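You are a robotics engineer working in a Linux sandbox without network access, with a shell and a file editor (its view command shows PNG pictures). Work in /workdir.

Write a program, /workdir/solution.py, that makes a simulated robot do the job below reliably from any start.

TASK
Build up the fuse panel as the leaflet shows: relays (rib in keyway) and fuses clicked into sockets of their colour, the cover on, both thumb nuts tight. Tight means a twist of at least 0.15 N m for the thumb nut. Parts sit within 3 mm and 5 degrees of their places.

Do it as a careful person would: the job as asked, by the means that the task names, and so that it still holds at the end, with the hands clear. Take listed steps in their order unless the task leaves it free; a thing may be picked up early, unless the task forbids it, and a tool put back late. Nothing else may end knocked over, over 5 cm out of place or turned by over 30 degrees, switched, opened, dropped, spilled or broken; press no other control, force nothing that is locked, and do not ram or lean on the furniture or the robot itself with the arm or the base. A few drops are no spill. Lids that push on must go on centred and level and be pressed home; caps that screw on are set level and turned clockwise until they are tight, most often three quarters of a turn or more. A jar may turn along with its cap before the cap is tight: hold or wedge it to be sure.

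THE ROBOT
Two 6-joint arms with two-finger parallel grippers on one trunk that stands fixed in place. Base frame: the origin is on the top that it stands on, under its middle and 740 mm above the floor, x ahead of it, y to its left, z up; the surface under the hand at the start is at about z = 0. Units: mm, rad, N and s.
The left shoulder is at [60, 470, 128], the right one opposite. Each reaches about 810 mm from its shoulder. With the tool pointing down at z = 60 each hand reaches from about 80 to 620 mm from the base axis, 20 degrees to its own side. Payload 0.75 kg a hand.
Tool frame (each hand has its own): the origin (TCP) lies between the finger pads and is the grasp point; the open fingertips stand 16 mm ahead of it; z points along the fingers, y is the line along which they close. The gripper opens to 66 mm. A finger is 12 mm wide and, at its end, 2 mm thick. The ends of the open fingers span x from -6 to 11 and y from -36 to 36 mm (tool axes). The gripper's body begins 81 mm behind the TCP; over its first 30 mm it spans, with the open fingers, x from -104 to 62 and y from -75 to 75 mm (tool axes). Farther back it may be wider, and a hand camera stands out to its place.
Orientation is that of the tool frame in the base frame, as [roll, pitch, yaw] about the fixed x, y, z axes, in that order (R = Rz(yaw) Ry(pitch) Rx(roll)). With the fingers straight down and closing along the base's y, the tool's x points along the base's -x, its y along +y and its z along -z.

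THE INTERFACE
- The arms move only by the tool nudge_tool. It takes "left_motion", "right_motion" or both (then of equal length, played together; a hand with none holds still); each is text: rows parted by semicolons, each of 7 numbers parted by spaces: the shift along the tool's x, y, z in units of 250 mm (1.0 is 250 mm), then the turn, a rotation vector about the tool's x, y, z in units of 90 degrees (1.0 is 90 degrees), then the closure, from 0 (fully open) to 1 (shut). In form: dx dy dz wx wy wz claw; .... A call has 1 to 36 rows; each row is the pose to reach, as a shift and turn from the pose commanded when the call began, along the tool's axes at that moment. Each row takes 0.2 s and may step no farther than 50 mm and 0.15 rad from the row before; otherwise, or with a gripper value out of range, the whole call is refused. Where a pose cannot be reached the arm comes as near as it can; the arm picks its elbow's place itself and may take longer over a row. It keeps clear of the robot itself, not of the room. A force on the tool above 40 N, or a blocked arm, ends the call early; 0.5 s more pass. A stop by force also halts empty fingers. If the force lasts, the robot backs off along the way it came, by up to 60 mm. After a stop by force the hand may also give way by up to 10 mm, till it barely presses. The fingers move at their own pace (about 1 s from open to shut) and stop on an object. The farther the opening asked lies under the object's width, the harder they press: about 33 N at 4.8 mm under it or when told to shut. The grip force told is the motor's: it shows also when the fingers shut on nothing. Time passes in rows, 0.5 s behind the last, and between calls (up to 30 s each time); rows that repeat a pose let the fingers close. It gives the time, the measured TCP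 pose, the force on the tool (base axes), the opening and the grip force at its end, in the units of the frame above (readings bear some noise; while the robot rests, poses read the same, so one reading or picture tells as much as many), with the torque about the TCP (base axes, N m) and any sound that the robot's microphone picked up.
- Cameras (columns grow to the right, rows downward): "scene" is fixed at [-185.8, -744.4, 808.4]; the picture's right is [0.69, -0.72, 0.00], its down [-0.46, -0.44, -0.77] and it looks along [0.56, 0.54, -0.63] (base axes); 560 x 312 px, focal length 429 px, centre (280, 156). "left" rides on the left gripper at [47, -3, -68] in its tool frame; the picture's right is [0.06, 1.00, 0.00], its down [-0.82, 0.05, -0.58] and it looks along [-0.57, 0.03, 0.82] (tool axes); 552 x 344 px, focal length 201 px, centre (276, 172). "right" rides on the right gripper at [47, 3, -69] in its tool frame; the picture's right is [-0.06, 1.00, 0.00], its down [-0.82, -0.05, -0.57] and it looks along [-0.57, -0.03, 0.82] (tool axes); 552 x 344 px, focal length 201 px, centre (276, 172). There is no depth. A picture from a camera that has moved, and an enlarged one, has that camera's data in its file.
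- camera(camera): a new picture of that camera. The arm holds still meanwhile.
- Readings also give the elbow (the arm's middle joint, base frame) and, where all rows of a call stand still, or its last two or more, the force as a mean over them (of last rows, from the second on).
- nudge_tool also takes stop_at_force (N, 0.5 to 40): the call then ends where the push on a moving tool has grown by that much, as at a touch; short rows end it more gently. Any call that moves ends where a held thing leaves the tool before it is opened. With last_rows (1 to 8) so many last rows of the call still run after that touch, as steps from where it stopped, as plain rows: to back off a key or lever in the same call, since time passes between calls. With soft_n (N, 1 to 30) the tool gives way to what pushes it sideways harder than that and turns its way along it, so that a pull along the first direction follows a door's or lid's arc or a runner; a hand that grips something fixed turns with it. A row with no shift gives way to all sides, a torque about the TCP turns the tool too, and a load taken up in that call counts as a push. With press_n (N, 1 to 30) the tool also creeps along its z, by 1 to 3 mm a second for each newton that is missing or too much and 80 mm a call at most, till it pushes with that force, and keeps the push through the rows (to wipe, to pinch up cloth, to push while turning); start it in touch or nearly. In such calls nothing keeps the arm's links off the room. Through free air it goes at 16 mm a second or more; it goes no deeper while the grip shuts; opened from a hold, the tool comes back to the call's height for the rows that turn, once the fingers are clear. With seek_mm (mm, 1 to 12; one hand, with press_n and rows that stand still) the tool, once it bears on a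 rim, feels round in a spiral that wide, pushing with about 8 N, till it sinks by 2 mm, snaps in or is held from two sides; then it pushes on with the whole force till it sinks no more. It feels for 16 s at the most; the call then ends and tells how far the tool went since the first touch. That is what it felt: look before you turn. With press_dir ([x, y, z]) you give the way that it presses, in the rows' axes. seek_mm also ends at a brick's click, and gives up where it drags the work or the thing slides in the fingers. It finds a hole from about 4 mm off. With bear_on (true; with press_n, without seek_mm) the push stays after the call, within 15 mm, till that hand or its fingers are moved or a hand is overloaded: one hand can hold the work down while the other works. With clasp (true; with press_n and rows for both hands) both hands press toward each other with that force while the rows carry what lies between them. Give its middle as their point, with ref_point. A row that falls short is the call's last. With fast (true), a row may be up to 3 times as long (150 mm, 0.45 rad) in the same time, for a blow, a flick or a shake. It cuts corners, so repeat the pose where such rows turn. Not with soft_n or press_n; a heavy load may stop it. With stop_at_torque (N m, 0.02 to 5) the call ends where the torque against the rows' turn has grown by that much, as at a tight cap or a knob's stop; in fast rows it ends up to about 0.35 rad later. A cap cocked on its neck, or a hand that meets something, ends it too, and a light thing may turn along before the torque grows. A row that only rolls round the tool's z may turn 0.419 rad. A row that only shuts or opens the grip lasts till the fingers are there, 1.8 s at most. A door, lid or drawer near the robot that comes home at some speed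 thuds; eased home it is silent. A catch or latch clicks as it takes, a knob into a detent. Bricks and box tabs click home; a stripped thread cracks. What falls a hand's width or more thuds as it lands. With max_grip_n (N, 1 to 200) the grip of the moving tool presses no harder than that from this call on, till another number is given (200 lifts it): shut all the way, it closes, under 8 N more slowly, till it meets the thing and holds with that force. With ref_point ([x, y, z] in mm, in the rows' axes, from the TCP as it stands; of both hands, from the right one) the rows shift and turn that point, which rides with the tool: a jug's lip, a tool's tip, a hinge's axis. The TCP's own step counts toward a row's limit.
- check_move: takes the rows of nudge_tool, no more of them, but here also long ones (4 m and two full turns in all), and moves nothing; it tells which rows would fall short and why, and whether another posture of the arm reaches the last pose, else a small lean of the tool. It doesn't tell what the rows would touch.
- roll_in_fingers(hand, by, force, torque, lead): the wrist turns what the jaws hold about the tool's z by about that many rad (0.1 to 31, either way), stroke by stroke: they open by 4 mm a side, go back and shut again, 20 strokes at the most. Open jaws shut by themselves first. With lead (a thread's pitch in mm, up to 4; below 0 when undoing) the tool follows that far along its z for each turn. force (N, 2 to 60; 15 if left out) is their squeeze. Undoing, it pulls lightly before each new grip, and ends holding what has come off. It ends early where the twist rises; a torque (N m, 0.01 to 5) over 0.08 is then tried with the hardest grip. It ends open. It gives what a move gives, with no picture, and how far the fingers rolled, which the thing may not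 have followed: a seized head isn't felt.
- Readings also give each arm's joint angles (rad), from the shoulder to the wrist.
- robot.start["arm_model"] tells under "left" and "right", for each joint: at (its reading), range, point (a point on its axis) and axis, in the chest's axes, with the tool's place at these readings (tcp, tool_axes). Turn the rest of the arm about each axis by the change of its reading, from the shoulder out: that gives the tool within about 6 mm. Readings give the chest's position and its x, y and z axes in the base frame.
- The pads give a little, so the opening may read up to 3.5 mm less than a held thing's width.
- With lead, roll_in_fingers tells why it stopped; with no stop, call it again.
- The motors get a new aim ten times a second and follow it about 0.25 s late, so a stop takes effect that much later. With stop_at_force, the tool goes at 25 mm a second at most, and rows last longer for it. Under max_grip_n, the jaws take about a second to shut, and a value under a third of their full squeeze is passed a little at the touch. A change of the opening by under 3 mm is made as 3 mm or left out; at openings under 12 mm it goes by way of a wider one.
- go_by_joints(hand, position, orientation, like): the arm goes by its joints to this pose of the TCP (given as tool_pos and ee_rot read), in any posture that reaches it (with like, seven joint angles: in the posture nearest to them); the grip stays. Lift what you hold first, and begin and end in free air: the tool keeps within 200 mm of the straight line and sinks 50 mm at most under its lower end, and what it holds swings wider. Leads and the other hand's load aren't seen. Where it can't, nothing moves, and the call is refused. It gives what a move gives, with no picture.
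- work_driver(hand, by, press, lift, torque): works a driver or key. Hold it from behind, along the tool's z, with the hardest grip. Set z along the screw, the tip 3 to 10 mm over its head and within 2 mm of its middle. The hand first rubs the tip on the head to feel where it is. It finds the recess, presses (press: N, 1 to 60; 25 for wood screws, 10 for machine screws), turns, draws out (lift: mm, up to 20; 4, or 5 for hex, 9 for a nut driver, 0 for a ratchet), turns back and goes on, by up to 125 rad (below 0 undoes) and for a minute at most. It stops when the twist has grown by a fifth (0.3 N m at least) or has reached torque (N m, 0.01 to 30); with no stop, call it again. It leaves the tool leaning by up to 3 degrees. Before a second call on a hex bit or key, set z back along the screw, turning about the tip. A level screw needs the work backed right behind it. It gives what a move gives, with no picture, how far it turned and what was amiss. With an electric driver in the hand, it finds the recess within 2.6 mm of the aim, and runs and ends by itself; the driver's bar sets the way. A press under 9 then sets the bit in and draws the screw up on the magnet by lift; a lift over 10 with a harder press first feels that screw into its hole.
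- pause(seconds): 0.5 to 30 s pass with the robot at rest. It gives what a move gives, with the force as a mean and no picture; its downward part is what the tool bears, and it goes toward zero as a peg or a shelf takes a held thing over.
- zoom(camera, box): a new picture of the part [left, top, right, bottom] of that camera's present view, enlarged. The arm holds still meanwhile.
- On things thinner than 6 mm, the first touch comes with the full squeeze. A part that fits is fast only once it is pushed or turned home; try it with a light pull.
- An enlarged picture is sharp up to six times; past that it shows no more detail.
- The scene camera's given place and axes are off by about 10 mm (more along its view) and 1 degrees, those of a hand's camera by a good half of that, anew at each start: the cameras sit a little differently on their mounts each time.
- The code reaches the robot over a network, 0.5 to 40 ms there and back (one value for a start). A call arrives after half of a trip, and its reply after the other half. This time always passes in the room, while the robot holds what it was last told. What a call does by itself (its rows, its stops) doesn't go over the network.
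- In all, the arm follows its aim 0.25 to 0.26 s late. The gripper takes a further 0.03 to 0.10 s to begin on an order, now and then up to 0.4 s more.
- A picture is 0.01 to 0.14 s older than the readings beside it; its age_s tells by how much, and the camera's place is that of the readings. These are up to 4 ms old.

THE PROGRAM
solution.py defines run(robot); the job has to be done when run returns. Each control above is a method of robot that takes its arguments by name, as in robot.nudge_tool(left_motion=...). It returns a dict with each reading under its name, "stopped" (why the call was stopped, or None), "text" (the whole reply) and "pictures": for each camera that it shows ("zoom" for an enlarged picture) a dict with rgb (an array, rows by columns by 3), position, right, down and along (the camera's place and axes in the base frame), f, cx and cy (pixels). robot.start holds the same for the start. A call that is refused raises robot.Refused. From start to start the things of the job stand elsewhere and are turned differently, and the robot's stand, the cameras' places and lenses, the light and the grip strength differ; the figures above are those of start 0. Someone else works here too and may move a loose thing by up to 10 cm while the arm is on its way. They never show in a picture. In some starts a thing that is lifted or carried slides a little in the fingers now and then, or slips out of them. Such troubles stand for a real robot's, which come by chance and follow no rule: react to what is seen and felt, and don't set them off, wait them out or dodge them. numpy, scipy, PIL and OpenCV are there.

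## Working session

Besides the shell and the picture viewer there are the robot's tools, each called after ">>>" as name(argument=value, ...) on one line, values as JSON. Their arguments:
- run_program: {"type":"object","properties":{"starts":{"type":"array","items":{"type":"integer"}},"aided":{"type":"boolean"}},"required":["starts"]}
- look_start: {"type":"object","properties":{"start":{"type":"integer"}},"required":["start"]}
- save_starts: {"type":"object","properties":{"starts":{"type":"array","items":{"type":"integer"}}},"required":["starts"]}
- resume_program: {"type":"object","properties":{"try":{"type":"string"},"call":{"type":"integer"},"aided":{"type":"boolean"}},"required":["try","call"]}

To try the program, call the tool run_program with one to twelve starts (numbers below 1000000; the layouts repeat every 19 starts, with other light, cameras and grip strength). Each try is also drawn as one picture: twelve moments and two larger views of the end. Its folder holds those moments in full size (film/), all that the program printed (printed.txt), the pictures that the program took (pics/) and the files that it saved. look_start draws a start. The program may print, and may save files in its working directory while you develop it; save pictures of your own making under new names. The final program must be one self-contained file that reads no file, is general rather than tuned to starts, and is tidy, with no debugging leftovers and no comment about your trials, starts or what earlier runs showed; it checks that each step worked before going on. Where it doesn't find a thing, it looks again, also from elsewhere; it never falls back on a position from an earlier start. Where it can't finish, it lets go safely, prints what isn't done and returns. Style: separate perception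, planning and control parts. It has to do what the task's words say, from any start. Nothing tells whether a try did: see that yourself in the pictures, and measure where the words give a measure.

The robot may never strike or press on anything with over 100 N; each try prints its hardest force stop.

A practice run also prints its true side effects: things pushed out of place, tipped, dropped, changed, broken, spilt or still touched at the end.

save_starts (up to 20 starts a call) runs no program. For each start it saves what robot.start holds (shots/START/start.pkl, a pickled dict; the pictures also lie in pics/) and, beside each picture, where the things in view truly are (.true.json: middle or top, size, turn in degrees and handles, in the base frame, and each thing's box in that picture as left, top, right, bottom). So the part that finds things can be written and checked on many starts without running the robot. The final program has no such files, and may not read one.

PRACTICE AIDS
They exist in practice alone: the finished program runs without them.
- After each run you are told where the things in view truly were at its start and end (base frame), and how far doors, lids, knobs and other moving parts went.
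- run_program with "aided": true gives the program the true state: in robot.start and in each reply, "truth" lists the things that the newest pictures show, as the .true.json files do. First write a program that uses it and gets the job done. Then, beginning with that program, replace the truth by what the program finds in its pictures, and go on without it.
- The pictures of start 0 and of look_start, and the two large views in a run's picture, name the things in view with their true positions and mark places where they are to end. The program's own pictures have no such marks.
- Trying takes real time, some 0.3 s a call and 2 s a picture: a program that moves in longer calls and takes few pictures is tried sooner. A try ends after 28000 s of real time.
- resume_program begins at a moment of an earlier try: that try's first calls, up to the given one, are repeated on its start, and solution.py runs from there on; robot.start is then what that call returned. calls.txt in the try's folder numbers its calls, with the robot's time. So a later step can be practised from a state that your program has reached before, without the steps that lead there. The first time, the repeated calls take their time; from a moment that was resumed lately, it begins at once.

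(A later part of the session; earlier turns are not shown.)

>>> run_program(starts=[190,191,192,193,194,195], aided=false)

```text
start 190: the program ran to its end; ended at 7404 s after 6163 calls; force stops 0; side effects: none; picture: runs/048_start190/film.png
truly, at the start (base frame, mm): panel cover middle [345.0, -480.0, 29.0], turned 135.0 degrees; blue relay middle [440.0, 61.0, 14.0], turned -157.0 degrees; white relay middle [333.0, 409.0, 14.0], turned -95.0 degrees; purple relay middle [432.0, 435.0, 14.0], turned 84.0 degrees; white relay middle [546.0, 190.0, 14.0], turned -4.0 degrees; blue relay middle [569.0, 351.0, 14.0], turned 121.0 degrees; green blade fuse middle [462.0, -21.0, 5.0], turned -45.0 degrees; yellow blade fuse middle [421.0, 130.0, 5.0], turned 63.0 degrees; red blade fuse middle [489.0, 251.0, 5.0], turned -48.0 degrees; yellow blade fuse middle [168.0, -71.0, 5.0], turned -118.0 degrees; orange blade fuse middle [402.0, -1.0, 5.0], turned -36.0 degrees; blue blade fuse middle [124.0, 177.0, 5.0], turned 108.0 degrees; orange blade fuse middle [407.0, -103.0, 5.0], turned -48.0 degrees; blue blade fuse middle [268.0, 113.0, 9.0], turned -178.0 degrees; yellow blade fuse middle [162.0, 84.0, 5.0], turned 104.0 degrees; green blade fuse middle [162.0, 301.0, 5.0], turned 10.0 degrees
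truly, at the end (base frame, mm): panel cover middle [345.0, -480.0, 29.0], turned 135.0 degrees; blue relay middle [314.0, 39.0, 42.0], turned -90.0 degrees; white relay middle [314.0, -95.0, 42.0], turned -90.0 degrees; purple relay middle [314.0, -50.0, 41.0], turned -90.0 degrees; white relay middle [314.0, -6.0, 41.0], turned -90.0 degrees; blue relay middle [314.0, -139.0, 42.0], turned -90.0 degrees; green blade fuse middle [462.0, -21.0, 5.0], turned -45.0 degrees; yellow blade fuse middle [421.0, 130.0, 5.0], turned 63.0 degrees; red blade fuse middle [264.0, -31.0, 39.0], turned 90.0 degrees; yellow blade fuse middle [177.0, -76.0, 5.0], turned 151.0 degrees; orange blade fuse middle [402.0, -1.0, 5.0], turned -36.0 degrees; blue blade fuse middle [124.0, 177.0, 5.0], turned 108.0 degrees; orange blade fuse middle [407.0, -103.0, 5.0], turned -48.0 degrees; blue blade fuse middle [268.0, 113.0, 9.0], turned -178.0 degrees; yellow blade fuse middle [264.0, -68.0, 39.0], turned 90.0 degrees; green blade fuse middle [162.0, 301.0, 5.0], turned 10.0 degrees
e as expected.
Trouble: the purple relay does not lie as expected.
Trouble: the purple relay does not lie as expected.
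Trouble: the purple relay does not lie as expected.
Trouble: the purple relay does not lie as expected.
Trouble: the purple relay does not lie as expected.
Trouble: the purple relay does not lie as expected.
Trouble: the purple relay does not lie as expected.
Trouble: the purple relay does not lie as expected.
Trouble: the purple relay does not lie as expected.
Trouble: the purple relay does not lie as expected.
Trouble: the purple relay does not lie as expected.
Trouble: the purple relay does not lie as expected.
Trouble: the purple relay does not lie as expected.
Trouble: the purple relay does not lie as expected.
Trouble: the purple relay does not lie as expected.
Trouble: the white relay slipped from the fingers.
Trouble: the white relay does not lie as expected.
Trouble: the purple relay does not lie as expected.
Trouble: the purple relay slipped from the fingers.
Trouble: the fingers missed the purple relay.
Trouble: the rib of the purple relay is on another side.
Trouble: the purple relay slipped from the fingers.
Trouble: the purple relay slipped from the fingers.
Trouble: the fingers missed the purple relay.
Trouble: the fingers missed the purple relay.
Trouble: the fingers missed the purple relay.
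Trouble: the fingers missed the purple relay.
Trouble: the rib of the purple relay is on another side.
Trouble: the purple relay slipped from the fingers.
Trouble: the purple relay slipped from the fingers.
Trouble: the purple relay slipped from the fingers.
Trouble: the fingers missed the purple relay.
Trouble: the fingers missed the purple relay.
Trouble: the fingers missed the purple relay.
Trouble: the fingers missed the purple relay.
Trouble: the fingers missed the purple relay.
Trouble: the white relay does not show in the fingers.
Trouble: the rib of the purple relay is on another side.
Not done: blue fuse in row 2, place 1 from the right; orange fuse in row 2, place 2 from the right; yellow fuse in row 2, place 5 from the right; green fuse in row 2, place 6 from the right; green fuse in row 3, place 1 from the right; red fuse in row 3, place 2 from the right; green fuse in row 3, place 3 from the right; yellow fuse in row 3, place 4 from the right; blue fuse in row 3, place 5 from the right; orange fuse in row 3, place 6 from the right; cover; right thumb nut; left thumb nut.
calls 6163 sim 7404 wall 6040 in calls 4661 pics 630

start 191: the program ran to its end; ended at 4879 s after 3710 calls; force stops 0; side effects: none; picture: runs/048_start191/film.png
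truly, at the start (base frame, mm): panel cover middle [386.0, -464.0, 29.0], turned 64.0 degrees; blue relay middle [546.0, 242.0, 14.0], turned 168.0 degrees; white relay middle [167.0, 38.0, 14.0], turned -95.0 degrees; purple relay middle [157.0, 273.0, 14.0], turned 84.0 degrees; white relay middle [428.0, 44.0, 14.0], turned -164.0 degrees; green blade fuse middle [272.0, 401.0, 5.0], turned -25.0 degrees; yellow blade fuse middle [96.0, -115.0, 5.0], turned -100.0 degrees; red blade fuse middle [398.0, 124.0, 5.0], turned -2.0 degrees; yellow blade fuse middle [138.0, -60.0, 5.0], turned -41.0 degrees; orange blade fuse middle [457.0, 135.0, 5.0], turned 31.0 degrees; blue blade fuse middle [405.0, 203.0, 5.0], turned 84.0 degrees; orange blade fuse middle [354.0, 388.0, 5.0], turned 117.0 degrees; blue blade fuse middle [501.0, 385.0, 5.0], turned -123.0 degrees; yellow blade fuse middle [285.0, 231.0, 5.0], turned -89.0 degrees; green blade fuse middle [443.0, -69.0, 5.0], turned 22.0 degrees; red blade fuse middle [108.0, 2.0, 5.0], turned 71.0 degrees
truly, at the end (base frame, mm): panel cover middle [276.0, -101.0, 59.0], turned 90.0 degrees; blue relay middle [314.0, -189.0, 41.0], turned -90.0 degrees; white relay middle [314.0, -56.0, 41.0], turned -90.0 degrees; purple relay middle [314.0, -100.0, 42.0], turned -90.0 degrees; white relay middle [314.0, -145.0, 41.0], turned -90.0 degrees; blue relay middle [314.0, -12.0, 42.0], turned -90.0 degrees; green blade fuse middle [264.0, -7.0, 39.0], turned 90.0 degrees; red blade fuse middle [226.0, -156.0, 39.0], turned 90.0 degrees; orange blade fuse middle [226.0, -7.0, 39.0], turned 90.0 degrees; blue blade fuse middle [226.0, -44.0, 39.0], turned 90.0 degrees; orange blade fuse middle [264.0, -156.0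, 39.0], turned 90.0 degrees; yellow blade fuse middle [264.0, -119.0, 38.0], turned 90.0 degrees; thumb nut middle [312.0, -136.0, 77.0], turned 139.0 degrees; thumb nut middle [275.0, -224.0, 77.0], turned 114.0 degrees; relay carrier middle [330.0, 275.0, 10.0], turned -90.0 degrees
Trouble: the rib of the white relay is on another side.
DROP white relay [ 118. -205.   84.]
Trouble: the white relay slipped from the fingers.
DROP white relay [  95. -132.   65.]
Trouble: the white relay slipped from the fingers.
Trouble: the fingers missed the white relay.
Trouble: the white relay does not lie as expected.
Trouble: the white relay does not lie as expected.
DROP white relay [412.  23.  75.]
Trouble: the white relay slipped from the fingers.
Trouble: the fingers missed the white relay.
Trouble: the fingers missed the white relay.
Trouble: the fingers missed the white relay.
Trouble: the fingers missed the white relay.
DROP yellow fuse [207. -54. 140.]
Trouble: the yellow fuse slipped from the fingers.
DROP green fuse [258. 155. 130.]
Trouble: the green fuse slipped from the fingers.
DROP yellow fuse [242. -55. 148.]
Trouble: the yellow fuse slipped from the fingers.
DROP yellow fuse [240. -69. 146.]
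Trouble: the yellow fuse slipped from the fingers.
DROP green fuse [229. 252. 110.]
Trouble: the green fuse slipped from the fingers.
DROP yellow fuse [ 109. -106.   59.]
Trouble: the yellow fuse slipped from the fingers.
Trouble: the yellow fuse slipped from the fingers.
Trouble: the fingers missed the yellow fuse.
DROP dark thumb nut [ 295. -124.  147.]
Trouble: the dark thumb nut slipped from the fingers.
Trouble: the left thumb nut is not on its stud.
Not done: left thumb nut.
calls 3710 sim 4879 wall 4185 in calls 3044 pics 910

start 192: the program ran to its end; ended at 3435 s after 2070 calls; force stops 0; side effects: none; picture: runs/048_start192/film.png
truly, at the start (base frame, mm): panel cover middle [337.0, -384.0, 29.0], turned 127.0 degrees; blue relay middle [418.0, 277.0, 14.0], turned 56.0 degrees; white relay middle [371.0, 511.0, 14.0], turned 162.0 degrees; purple relay middle [270.0, 561.0, 14.0], turned 97.0 degrees; white relay middle [538.0, 466.0, 14.0], turned -99.0 degrees; blue relay middle [442.0, 173.0, 14.0], turned -104.0 degrees; green blade fuse middle [432.0, 124.0, 5.0], turned 120.0 degrees; yellow blade fuse middle [459.0, 537.0, 5.0], turned 160.0 degrees; red blade fuse middle [241.0, 245.0, 5.0], turned 75.0 degrees; yellow blade fuse middle [420.0, 59.0, 5.0], turned 17.0 degrees; orange blade fuse middle [51.0, 141.0, 5.0], turned 82.0 degrees; blue blade fuse middle [384.0, 109.0, 5.0], turned -127.0 degrees; orange blade fuse middle [384.0, -92.0, 5.0], turned -92.0 degrees; blue blade fuse middle [496.0, 405.0, 5.0], turned -171.0 degrees; yellow blade fuse middle [442.0, 346.0, 5.0], turned -8.0 degrees; green blade fuse middle [428.0, 227.0, 5.0], turned -96.0 degrees
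truly, at the end (base frame, mm): panel cover middle [337.0, -384.0, 29.0], turned 127.0 degrees; blue relay middle [435.0, 241.0, 18.0], turned -106.0 degrees; white relay middle [314.0, 6.0, 41.0], turned -90.0 degrees; purple relay middle [314.0, 50.0, 41.0], turned -90.0 degrees; white relay middle [314.0, 94.0, 41.0], turned -90.0 degrees; blue relay middle [314.0, 139.0, 41.0], turned -90.0 degrees; green blade fuse middle [432.0, 124.0, 5.0], turned 120.0 degrees; yellow blade fuse middle [459.0, 537.0, 5.0], turned 160.0 degrees; red blade fuse middle [190.0, 226.0, 5.0], turned -58.0 degrees; yellow blade fuse middle [420.0, 59.0, 5.0], turned 17.0 degrees; orange blade fuse middle [51.0, 141.0, 5.0], turned 82.0 degrees; blue blade fuse middle [384.0, 109.0, 5.0], turned -127.0 degrees; orange blade fuse middle [384.0, -92.0, 5.0], turned -92.0 degrees; yellow blade fuse middle [442.0, 346.0, 5.0], turned -8.0 degrees; green blade fuse middle [431.0, 195.0, 5.0], turned -152.0 degrees; red blade fuse middle [9.0, 229.0, 5.0], turned 85.0 degrees
as expected.
Trouble: the blue relay does not lie as expected.
Trouble: the blue relay does not lie as expected.
Trouble: the blue relay does not lie as expected.
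Trouble: the blue relay does not lie as expected.
Trouble: the blue relay does not lie as expected.
Trouble: the blue relay does not lie as expected.
Trouble: the blue relay does not lie as expected.
Trouble: the blue relay does not lie as expected.
Trouble: the blue relay does not lie as expected.
Trouble: the blue relay does not lie as expected.
Trouble: the blue relay does not lie as expected.
Trouble: the blue relay does not lie as expected.
Trouble: the blue relay does not lie as expected.
Trouble: the blue relay does not lie as expected.
Trouble: the blue relay does not lie as expected.
Trouble: the blue relay does not lie as expected.
Trouble: the blue relay does not lie as expected.
Trouble: the blue relay does not lie as expected.
Trouble: the blue relay does not lie as expected.
Trouble: the blue relay does not lie as expected.
Trouble: the blue relay does not lie as expected.
Trouble: the blue relay does not lie as expected.
Trouble: the blue relay does not lie as expected.
Trouble: the blue relay does not lie as expected.
Trouble: the blue relay does not lie as expected.
Trouble: the blue relay does not lie as expected.
Trouble: the blue relay does not lie as expected.
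Trouble: the blue relay does not lie as expected.
Trouble: the blue relay does not lie as expected.
Trouble: the blue relay does not lie as expected.
Trouble: the blue relay does not lie as expected.
Trouble: the blue relay does not lie as expected.
Trouble: the blue relay does not lie as expected.
Trouble: the blue relay does not lie as expected.
Trouble: the blue relay does not lie as expected.
Trouble: the blue relay does not lie as expected.
Not done: blue relay in row 1, place 1 from the right; blue fuse in row 2, place 1 from the right; orange fuse in row 2, place 2 from the right; yellow fuse in row 2, place 3 from the right; red fuse in row 2, place 4 from the right; yellow fuse in row 2, place 5 from the right; green fuse in row 2, place 6 from the right; green fuse in row 3, place 1 from the right; red fuse in row 3, place 2 from the right; green fuse in row 3, place 3 from the right; yellow fuse in row 3, place 4 from the right; blue fuse in row 3, place 5 from the right; orange fuse in row 3, place 6 from the right; cover; right thumb nut; left thumb nut.
calls 2070 sim 3435 wall 2926 in calls 1865 pics 414

start 193: the program ran to its end; ended at 4422 s after 3304 calls; force stops 20, the hardest at 45 N; side effects: none; picture: runs/048_start193/film.png
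truly, at the start (base frame, mm): panel cover middle [274.0, -434.0, 29.0], turned 90.0 degrees; blue relay middle [89.0, 333.0, 14.0], turned -43.0 degrees; white relay middle [386.0, 369.0, 14.0], turned 172.0 degrees; purple relay middle [558.0, 230.0, 14.0], turned 166.0 degrees; white relay middle [354.0, 109.0, 14.0], turned 82.0 degrees; blue relay middle [363.0, 415.0, 14.0], turned 137.0 degrees; green blade fuse middle [534.0, 350.0, 5.0], turned -115.0 degrees; yellow blade fuse middle [113.0, 135.0, 5.0], turned 100.0 degrees; red blade fuse middle [413.0, 126.0, 5.0], turned -127.0 degrees; yellow blade fuse middle [454.0, 259.0, 5.0], turned -44.0 degrees; orange blade fuse middle [101.0, -78.0, 5.0], turned 97.0 degrees; blue blade fuse middle [409.0, 40.0, 5.0], turned 54.0 degrees; orange blade fuse middle [219.0, 429.0, 5.0], turned 165.0 degrees; yellow blade fuse middle [420.0, 201.0, 5.0], turned -2.0 degrees; green blade fuse middle [524.0, 294.0, 5.0], turned -173.0 degrees; red blade fuse middle [35.0, 163.0, 5.0], turned 77.0 degrees
truly, at the end (base frame, mm): panel cover middle [259.0, -495.0, 29.0], turned 90.0 degrees; blue relay middle [314.0, -139.0, 42.0], turned -90.0 degrees; white relay middle [314.0, -94.0, 41.0], turned -90.0 degrees; purple relay middle [314.0, -50.0, 41.0], turned -90.0 degrees; white relay middle [314.0, -6.0, 41.0], turned -90.0 degrees; blue relay middle [314.0, 39.0, 41.0], turned -90.0 degrees; green blade fuse middle [264.0, 43.0, 39.0], turned 90.0 degrees; red blade fuse middle [226.0, -106.0, 39.0], turned 90.0 degrees; yellow blade fuse middle [264.0, 6.0, 39.0], turned 90.0 degrees; blue blade fuse middle [264.0, -143.0, 39.0], turned 90.0 degrees; orange blade fuse middle [264.0, -106.0, 39.0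], turned 90.0 degrees; yellow blade fuse middle [264.0, -69.0, 39.0], turned 90.0 degrees; green blade fuse middle [252.0, -36.0, 49.0], turned 180.0 degrees; thumb nut middle [553.0, -335.0, 8.0], turned 61.0 degrees; thumb nut middle [132.0, -154.0, 8.0], turned 55.0 degrees; relay carrier middle [328.0, 328.0, 10.0], turned -91.0 degrees
 slipped from the fingers.
Trouble: the blue relay does not lie as expected.
Trouble: the blue relay does not lie as expected.
Trouble: the blue relay does not lie as expected.
Trouble: the blue relay does not lie as expected.
Trouble: the blue relay does not lie as expected.
Trouble: the blue relay does not lie as expected.
Trouble: the rib of the blue relay is on another side.
Trouble: the fingers missed the white relay.
Trouble: the white relay does not lie as expected.
Trouble: the fingers missed the white relay.
Trouble: the fingers missed the white relay.
Trouble: the white relay does not lie as expected.
Trouble: the rib of the white relay is on another side.
DROP yellow fuse [216. 179.  98.]
Trouble: the yellow fuse slipped from the fingers.
DROP green fuse [187. 197.  89.]
Trouble: the green fuse slipped from the fingers.
DROP blue fuse [144. -83.  69.]
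Trouble: the blue fuse slipped from the fingers.
DROP green fuse [227. -63. 143.]
Trouble: the green fuse slipped from the fingers.
DROP orange fuse [102. -81.  87.]
Trouble: the orange fuse slipped from the fingers.
Trouble: the green fuse in row 3, place 3 from the right did not click.
Trouble: the green fuse in row 3, place 3 from the right did not click.
Trouble: the green fuse in row 3, place 3 from the right has to be put in again.
Trouble: the green fuse in row 3, place 3 from the right did not click.
Trouble: the green fuse in row 3, place 3 from the right did not click.
Trouble: the green fuse in row 3, place 3 from the right has to be put in again.
Trouble: the green fuse in row 3, place 3 from the right did not click.
Trouble: the green fuse in row 3, place 3 from the right did not click.
Trouble: the green fuse in row 3, place 3 from the right has to be put in again.
Trouble: the green fuse in row 3, place 3 from the right did not click.
Trouble: the green fuse in row 3, place 3 from the right did not click.
Trouble: the green fuse in row 3, place 3 from the right has to be put in again.
Trouble: the green fuse in row 3, place 3 from the right did not click.
Trouble: the green fuse in row 3, place 3 from the right did not click.
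Trouble: the green fuse in row 3, place 3 from the right has to be put in again.
DROP yellow fuse [201. -27. 104.]
Trouble: the yellow fuse slipped from the fingers.
Trouble: the green fuse does not lie as expected.
Not done: green fuse in row 3, place 1 from the right; cover; right thumb nut; left thumb nut.
calls 3304 sim 4422 wall 3750 in calls 2800 pics 684

start 194: the program ran to its end; ended at 3461 s after 1044 calls; force stops 0; side effects: none; picture: runs/048_start194/film.png
truly, at the start (base frame, mm): panel cover middle [374.0, -475.0, 29.0], turned 4.0 degrees; blue relay middle [593.0, 381.0, 14.0], turned 138.0 degrees; white relay middle [119.0, 157.0, 14.0], turned 32.0 degrees; purple relay middle [402.0, 422.0, 14.0], turned 56.0 degrees; white relay middle [575.0, 284.0, 14.0], turned 151.0 degrees; blue relay middle [61.0, 259.0, 14.0], turned 135.0 degrees; green blade fuse middle [508.0, 181.0, 5.0], turned -43.0 degrees; yellow blade fuse middle [397.0, 275.0, 5.0], turned 26.0 degrees; red blade fuse middle [394.0, -180.0, 5.0], turned 158.0 degrees; yellow blade fuse middle [446.0, 217.0, 5.0], turned 33.0 degrees; orange blade fuse middle [433.0, -39.0, 5.0], turned -85.0 degrees; blue blade fuse middle [612.0, 194.0, 5.0], turned 139.0 degrees; orange blade fuse middle [131.0, 237.0, 5.0], turned -109.0 degrees; blue blade fuse middle [425.0, -103.0, 5.0], turned -25.0 degrees; yellow blade fuse middle [149.0, -39.0, 5.0], turned 89.0 degrees; green blade fuse middle [158.0, 35.0, 5.0], turned 76.0 degrees
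truly, at the end (base frame, mm): panel cover middle [374.0, -475.0, 29.0], turned 4.0 degrees; blue relay middle [314.0, 39.0, 41.0], turned -90.0 degrees; white relay middle [314.0, -6.0, 41.0], turned -90.0 degrees; purple relay middle [314.0, -50.0, 42.0], turned -90.0 degrees; white relay middle [275.0, 256.0, 38.0], turned -154.0 degrees; blue relay middle [314.0, -139.0, 41.0], turned -90.0 degrees; green blade fuse middle [508.0, 181.0, 5.0], turned -43.0 degrees; yellow blade fuse middle [397.0, 275.0, 5.0], turned 26.0 degrees; red blade fuse middle [394.0, -180.0, 5.0], turned 158.0 degrees; yellow blade fuse middle [446.0, 217.0, 5.0], turned 33.0 degrees; orange blade fuse middle [433.0, -39.0, 5.0], turned -85.0 degrees; blue blade fuse middle [612.0, 194.0, 5.0], turned 139.0 degrees; orange blade fuse middle [131.0, 237.0, 5.0], turned -109.0 degrees; blue blade fuse middle [425.0, -103.0, 5.0], turned -25.0 degrees; yellow blade fuse middle [159.0, -50.0, 5.0], turned 91.0 degrees; green blade fuse middle [142.0, 85.0, 5.0], turned 123.0 degrees
eached.
Trouble: the white relay cannot be reached.
Trouble: the white relay cannot be reached.
Trouble: the white relay cannot be reached.
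Trouble: the white relay cannot be reached.
Trouble: the white relay cannot be reached.
Trouble: the white relay cannot be reached.
Trouble: the white relay cannot be reached.
Trouble: the white relay cannot be reached.
Trouble: the white relay cannot be reached.
Trouble: the white relay cannot be reached.
Trouble: the white relay cannot be reached.
Trouble: the white relay cannot be reached.
Trouble: the white relay cannot be reached.
Trouble: the white relay cannot be reached.
Trouble: the white relay cannot be reached.
Trouble: the white relay cannot be reached.
Trouble: the white relay cannot be reached.
Trouble: the white relay cannot be reached.
Trouble: the white relay cannot be reached.
Trouble: the white relay cannot be reached.
Trouble: the white relay cannot be reached.
Trouble: the white relay cannot be reached.
Trouble: the white relay cannot be reached.
Trouble: the white relay cannot be reached.
Trouble: the white relay cannot be reached.
Trouble: the white relay cannot be reached.
Trouble: the white relay cannot be reached.
Trouble: the white relay cannot be reached.
Trouble: the white relay cannot be reached.
Trouble: the white relay cannot be reached.
Trouble: the white relay cannot be reached.
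Trouble: the white relay cannot be reached.
Trouble: the white relay cannot be reached.
Trouble: the white relay cannot be reached.
Trouble: the white relay cannot be reached.
Trouble: the white relay cannot be reached.
Trouble: the white relay cannot be reached.
Trouble: the white relay cannot be reached.
Trouble: the white relay cannot be reached.
Trouble: the white relay cannot be reached.
Trouble: the white relay cannot be reached.
Not done: white relay in row 1, place 2 from the right; blue fuse in row 2, place 1 from the right; orange fuse in row 2, place 2 from the right; yellow fuse in row 2, place 3 from the right; red fuse in row 2, place 4 from the right; yellow fuse in row 2, place 5 from the right; green fuse in row 2, place 6 from the right; green fuse in row 3, place 1 from the right; red fuse in row 3, place 2 from the right; green fuse in row 3, place 3 from the right; yellow fuse in row 3, place 4 from the right; blue fuse in row 3, place 5 from the right; orange fuse in row 3, place 6 from the right; cover; right thumb nut; left thumb nut.
calls 1044 sim 3461 wall 5065 in calls 1656 pics 202

start 195: the program ran to its end; ended at 3747 s after 2707 calls; force stops 0; side effects: none; picture: runs/048_start195/film.png
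truly, at the start (base frame, mm): panel cover middle [452.0, -484.0, 29.0], turned -176.0 degrees; blue relay middle [87.0, 109.0, 14.0], turned 133.0 degrees; white relay middle [242.0, 115.0, 15.0], turned 166.0 degrees; purple relay middle [451.0, 154.0, 14.0], turned -135.0 degrees; white relay middle [532.0, 233.0, 14.0], turned 173.0 degrees; blue relay middle [130.0, 298.0, 14.0], turned 17.0 degrees; yellow blade fuse middle [329.0, 440.0, 5.0], turned 111.0 degrees; red blade fuse middle [460.0, 33.0, 5.0], turned 120.0 degrees; yellow blade fuse middle [320.0, 283.0, 5.0], turned 178.0 degrees; orange blade fuse middle [102.0, 44.0, 5.0], turned 112.0 degrees; blue blade fuse middle [188.0, 101.0, 5.0], turned 122.0 degrees; orange blade fuse middle [15.0, 180.0, 5.0], turned 150.0 degrees; blue blade fuse middle [186.0, 178.0, 5.0], turned 143.0 degrees; yellow blade fuse middle [455.0, 254.0, 5.0], turned -98.0 degrees; green blade fuse middle [428.0, -32.0, 5.0], turned -121.0 degrees; red blade fuse middle [601.0, 307.0, 5.0], turned 34.0 degrees
truly, at the end (base frame, mm): panel cover middle [452.0, -484.0, 29.0], turned -176.0 degrees; white relay middle [315.0, -94.0, 41.0], turned -90.0 degrees; purple relay middle [315.0, -50.0, 41.0], turned -90.0 degrees; white relay middle [316.0, 200.0, 34.0], turned 93.0 degrees; blue relay middle [315.0, -139.0, 41.0], turned -90.0 degrees; green blade fuse middle [525.0, 383.0, 5.0], turned 67.0 degrees; yellow blade fuse middle [329.0, 440.0, 5.0], turned 111.0 degrees; red blade fuse middle [460.0, 33.0, 5.0], turned 120.0 degrees; yellow blade fuse middle [320.0, 283.0, 5.0], turned 178.0 degrees; yellow blade fuse middle [455.0, 254.0, 5.0], turned -98.0 degrees; green blade fuse middle [428.0, -32.0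, 5.0], turned -121.0 degrees; red blade fuse middle [601.0, 307.0, 5.0], turned 34.0 degrees; green blade fuse middle [412.0, 426.0, 5.0], turned 127.0 degrees; thumb nut middle [417.0, -115.0, 8.0], turned 97.0 degrees; thumb nut middle [71.0, -87.0, 8.0], turned 119.0 degrees; relay carrier middle [330.0, 325.0, 10.0], turned -90.0 degrees
DROP blue relay [135. 140. 103.]
Trouble: the blue relay slipped from the fingers.
DROP blue relay [ 105. -190.  107.]
Trouble: the blue relay slipped from the fingers.
DROP purple relay [220.  19. 131.]
Trouble: the purple relay slipped from the fingers.
Trouble: the blue relay does not lie as expected.
Trouble: the blue relay does not lie as expected.
Trouble: the blue relay does not lie as expected.
Trouble: the rib of the blue relay is on another side.
DROP blue relay [105. 130.  64.]
Trouble: the blue relay slipped from the fingers.
DROP white relay [241. 164. 114.]
Trouble: the white relay slipped from the fingers.
Trouble: the rib of the blue relay is on another side.
Trouble: the white relay does not lie as expected.
Trouble: the white relay does not lie as expected.
Trouble: the white relay does not lie as expected.
Trouble: the white relay does not lie as expected.
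Trouble: the white relay does not lie as expected.
Not done: white relay in row 1, place 4 from the right; blue fuse in row 2, place 1 from the right; orange fuse in row 2, place 2 from the right; yellow fuse in row 2, place 3 from the right; red fuse in row 2, place 4 from the right; yellow fuse in row 2, place 5 from the right; green fuse in row 2, place 6 from the right; green fuse in row 3, place 1 from the right; red fuse in row 3, place 2 from the right; green fuse in row 3, place 3 from the right; yellow fuse in row 3, place 4 from the right; blue fuse in row 3, place 5 from the right; orange fuse in row 3, place 6 from the right; cover; right thumb nut; left thumb nut.
calls 2707 sim 3748 wall 3541 in calls 2194 pics 821
```

```bash
cd /workdir; ls; df -h . | tail -1; wc -l src/*.py fp.py old/fp_ctx10a.py; ls runs | tail -30
```

```text
__pycache__
around.py
build.py
cfg.py
conv.py
dev.py
devlog.py
dsheet.py
ed.py
ends.py
ends2.py
ev.py
exp1.py
exp2.py
exp3.py
exp4.py
exp5.py
exp6.py
explib.py
fp.py
fuzz.py
fz.sh
grid.py
h.py
hf.py
hooks.py
kin.py
lastpics.py
old
pics
pv.py
rect.py
runs
sh.py
shots
solution.py
src
start0
stress.py
strip.py
t1.py
t10.py
t11.py
t12.py
t13.py
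t14.py
t15.py
t16.py
t17.py
t18.py
t19.py
t2.py
t20.py
t21.py
t22.py
t23.py
t24.py
t25.py
t26.py
t27.py
t28.py
t29.py
t3.py
t30.py
t31.py
t32.py
t33.py
t34.py
t35.py
t36.py
t37.py
t38.py
t4.py
t5.py
t6.py
t6b.py
t7.py
t8.py
t9.py
tmp
vis0.py
x1.py
x2.py
/dev/vda        252G   37G   45G  46% /
   123 src/1_geometry.py
   229 src/2_shapes.py
   368 src/3_control.py
   724 src/4_perception.py
   127 src/5_scene.py
   152 src/6_planning.py
   278 src/7_moves.py
   472 src/8_job.py
  2473 fp.py
  2448 old/fp_ctx10a.py
  7394 total
041_start72
042_start103
042_start104
042_start105
042_start106
042_start107
042_start108
042_start109
042_start110
043_start109
044_start111
044_start112
044_start113
044_start114
044_start115
044_start116
045_start117
045_start118
045_start119
045_start120
045_start121
045_start128
045_start129
047_start121
048_start190
048_start191
048_start192
048_start193
048_start194
048_start195
```

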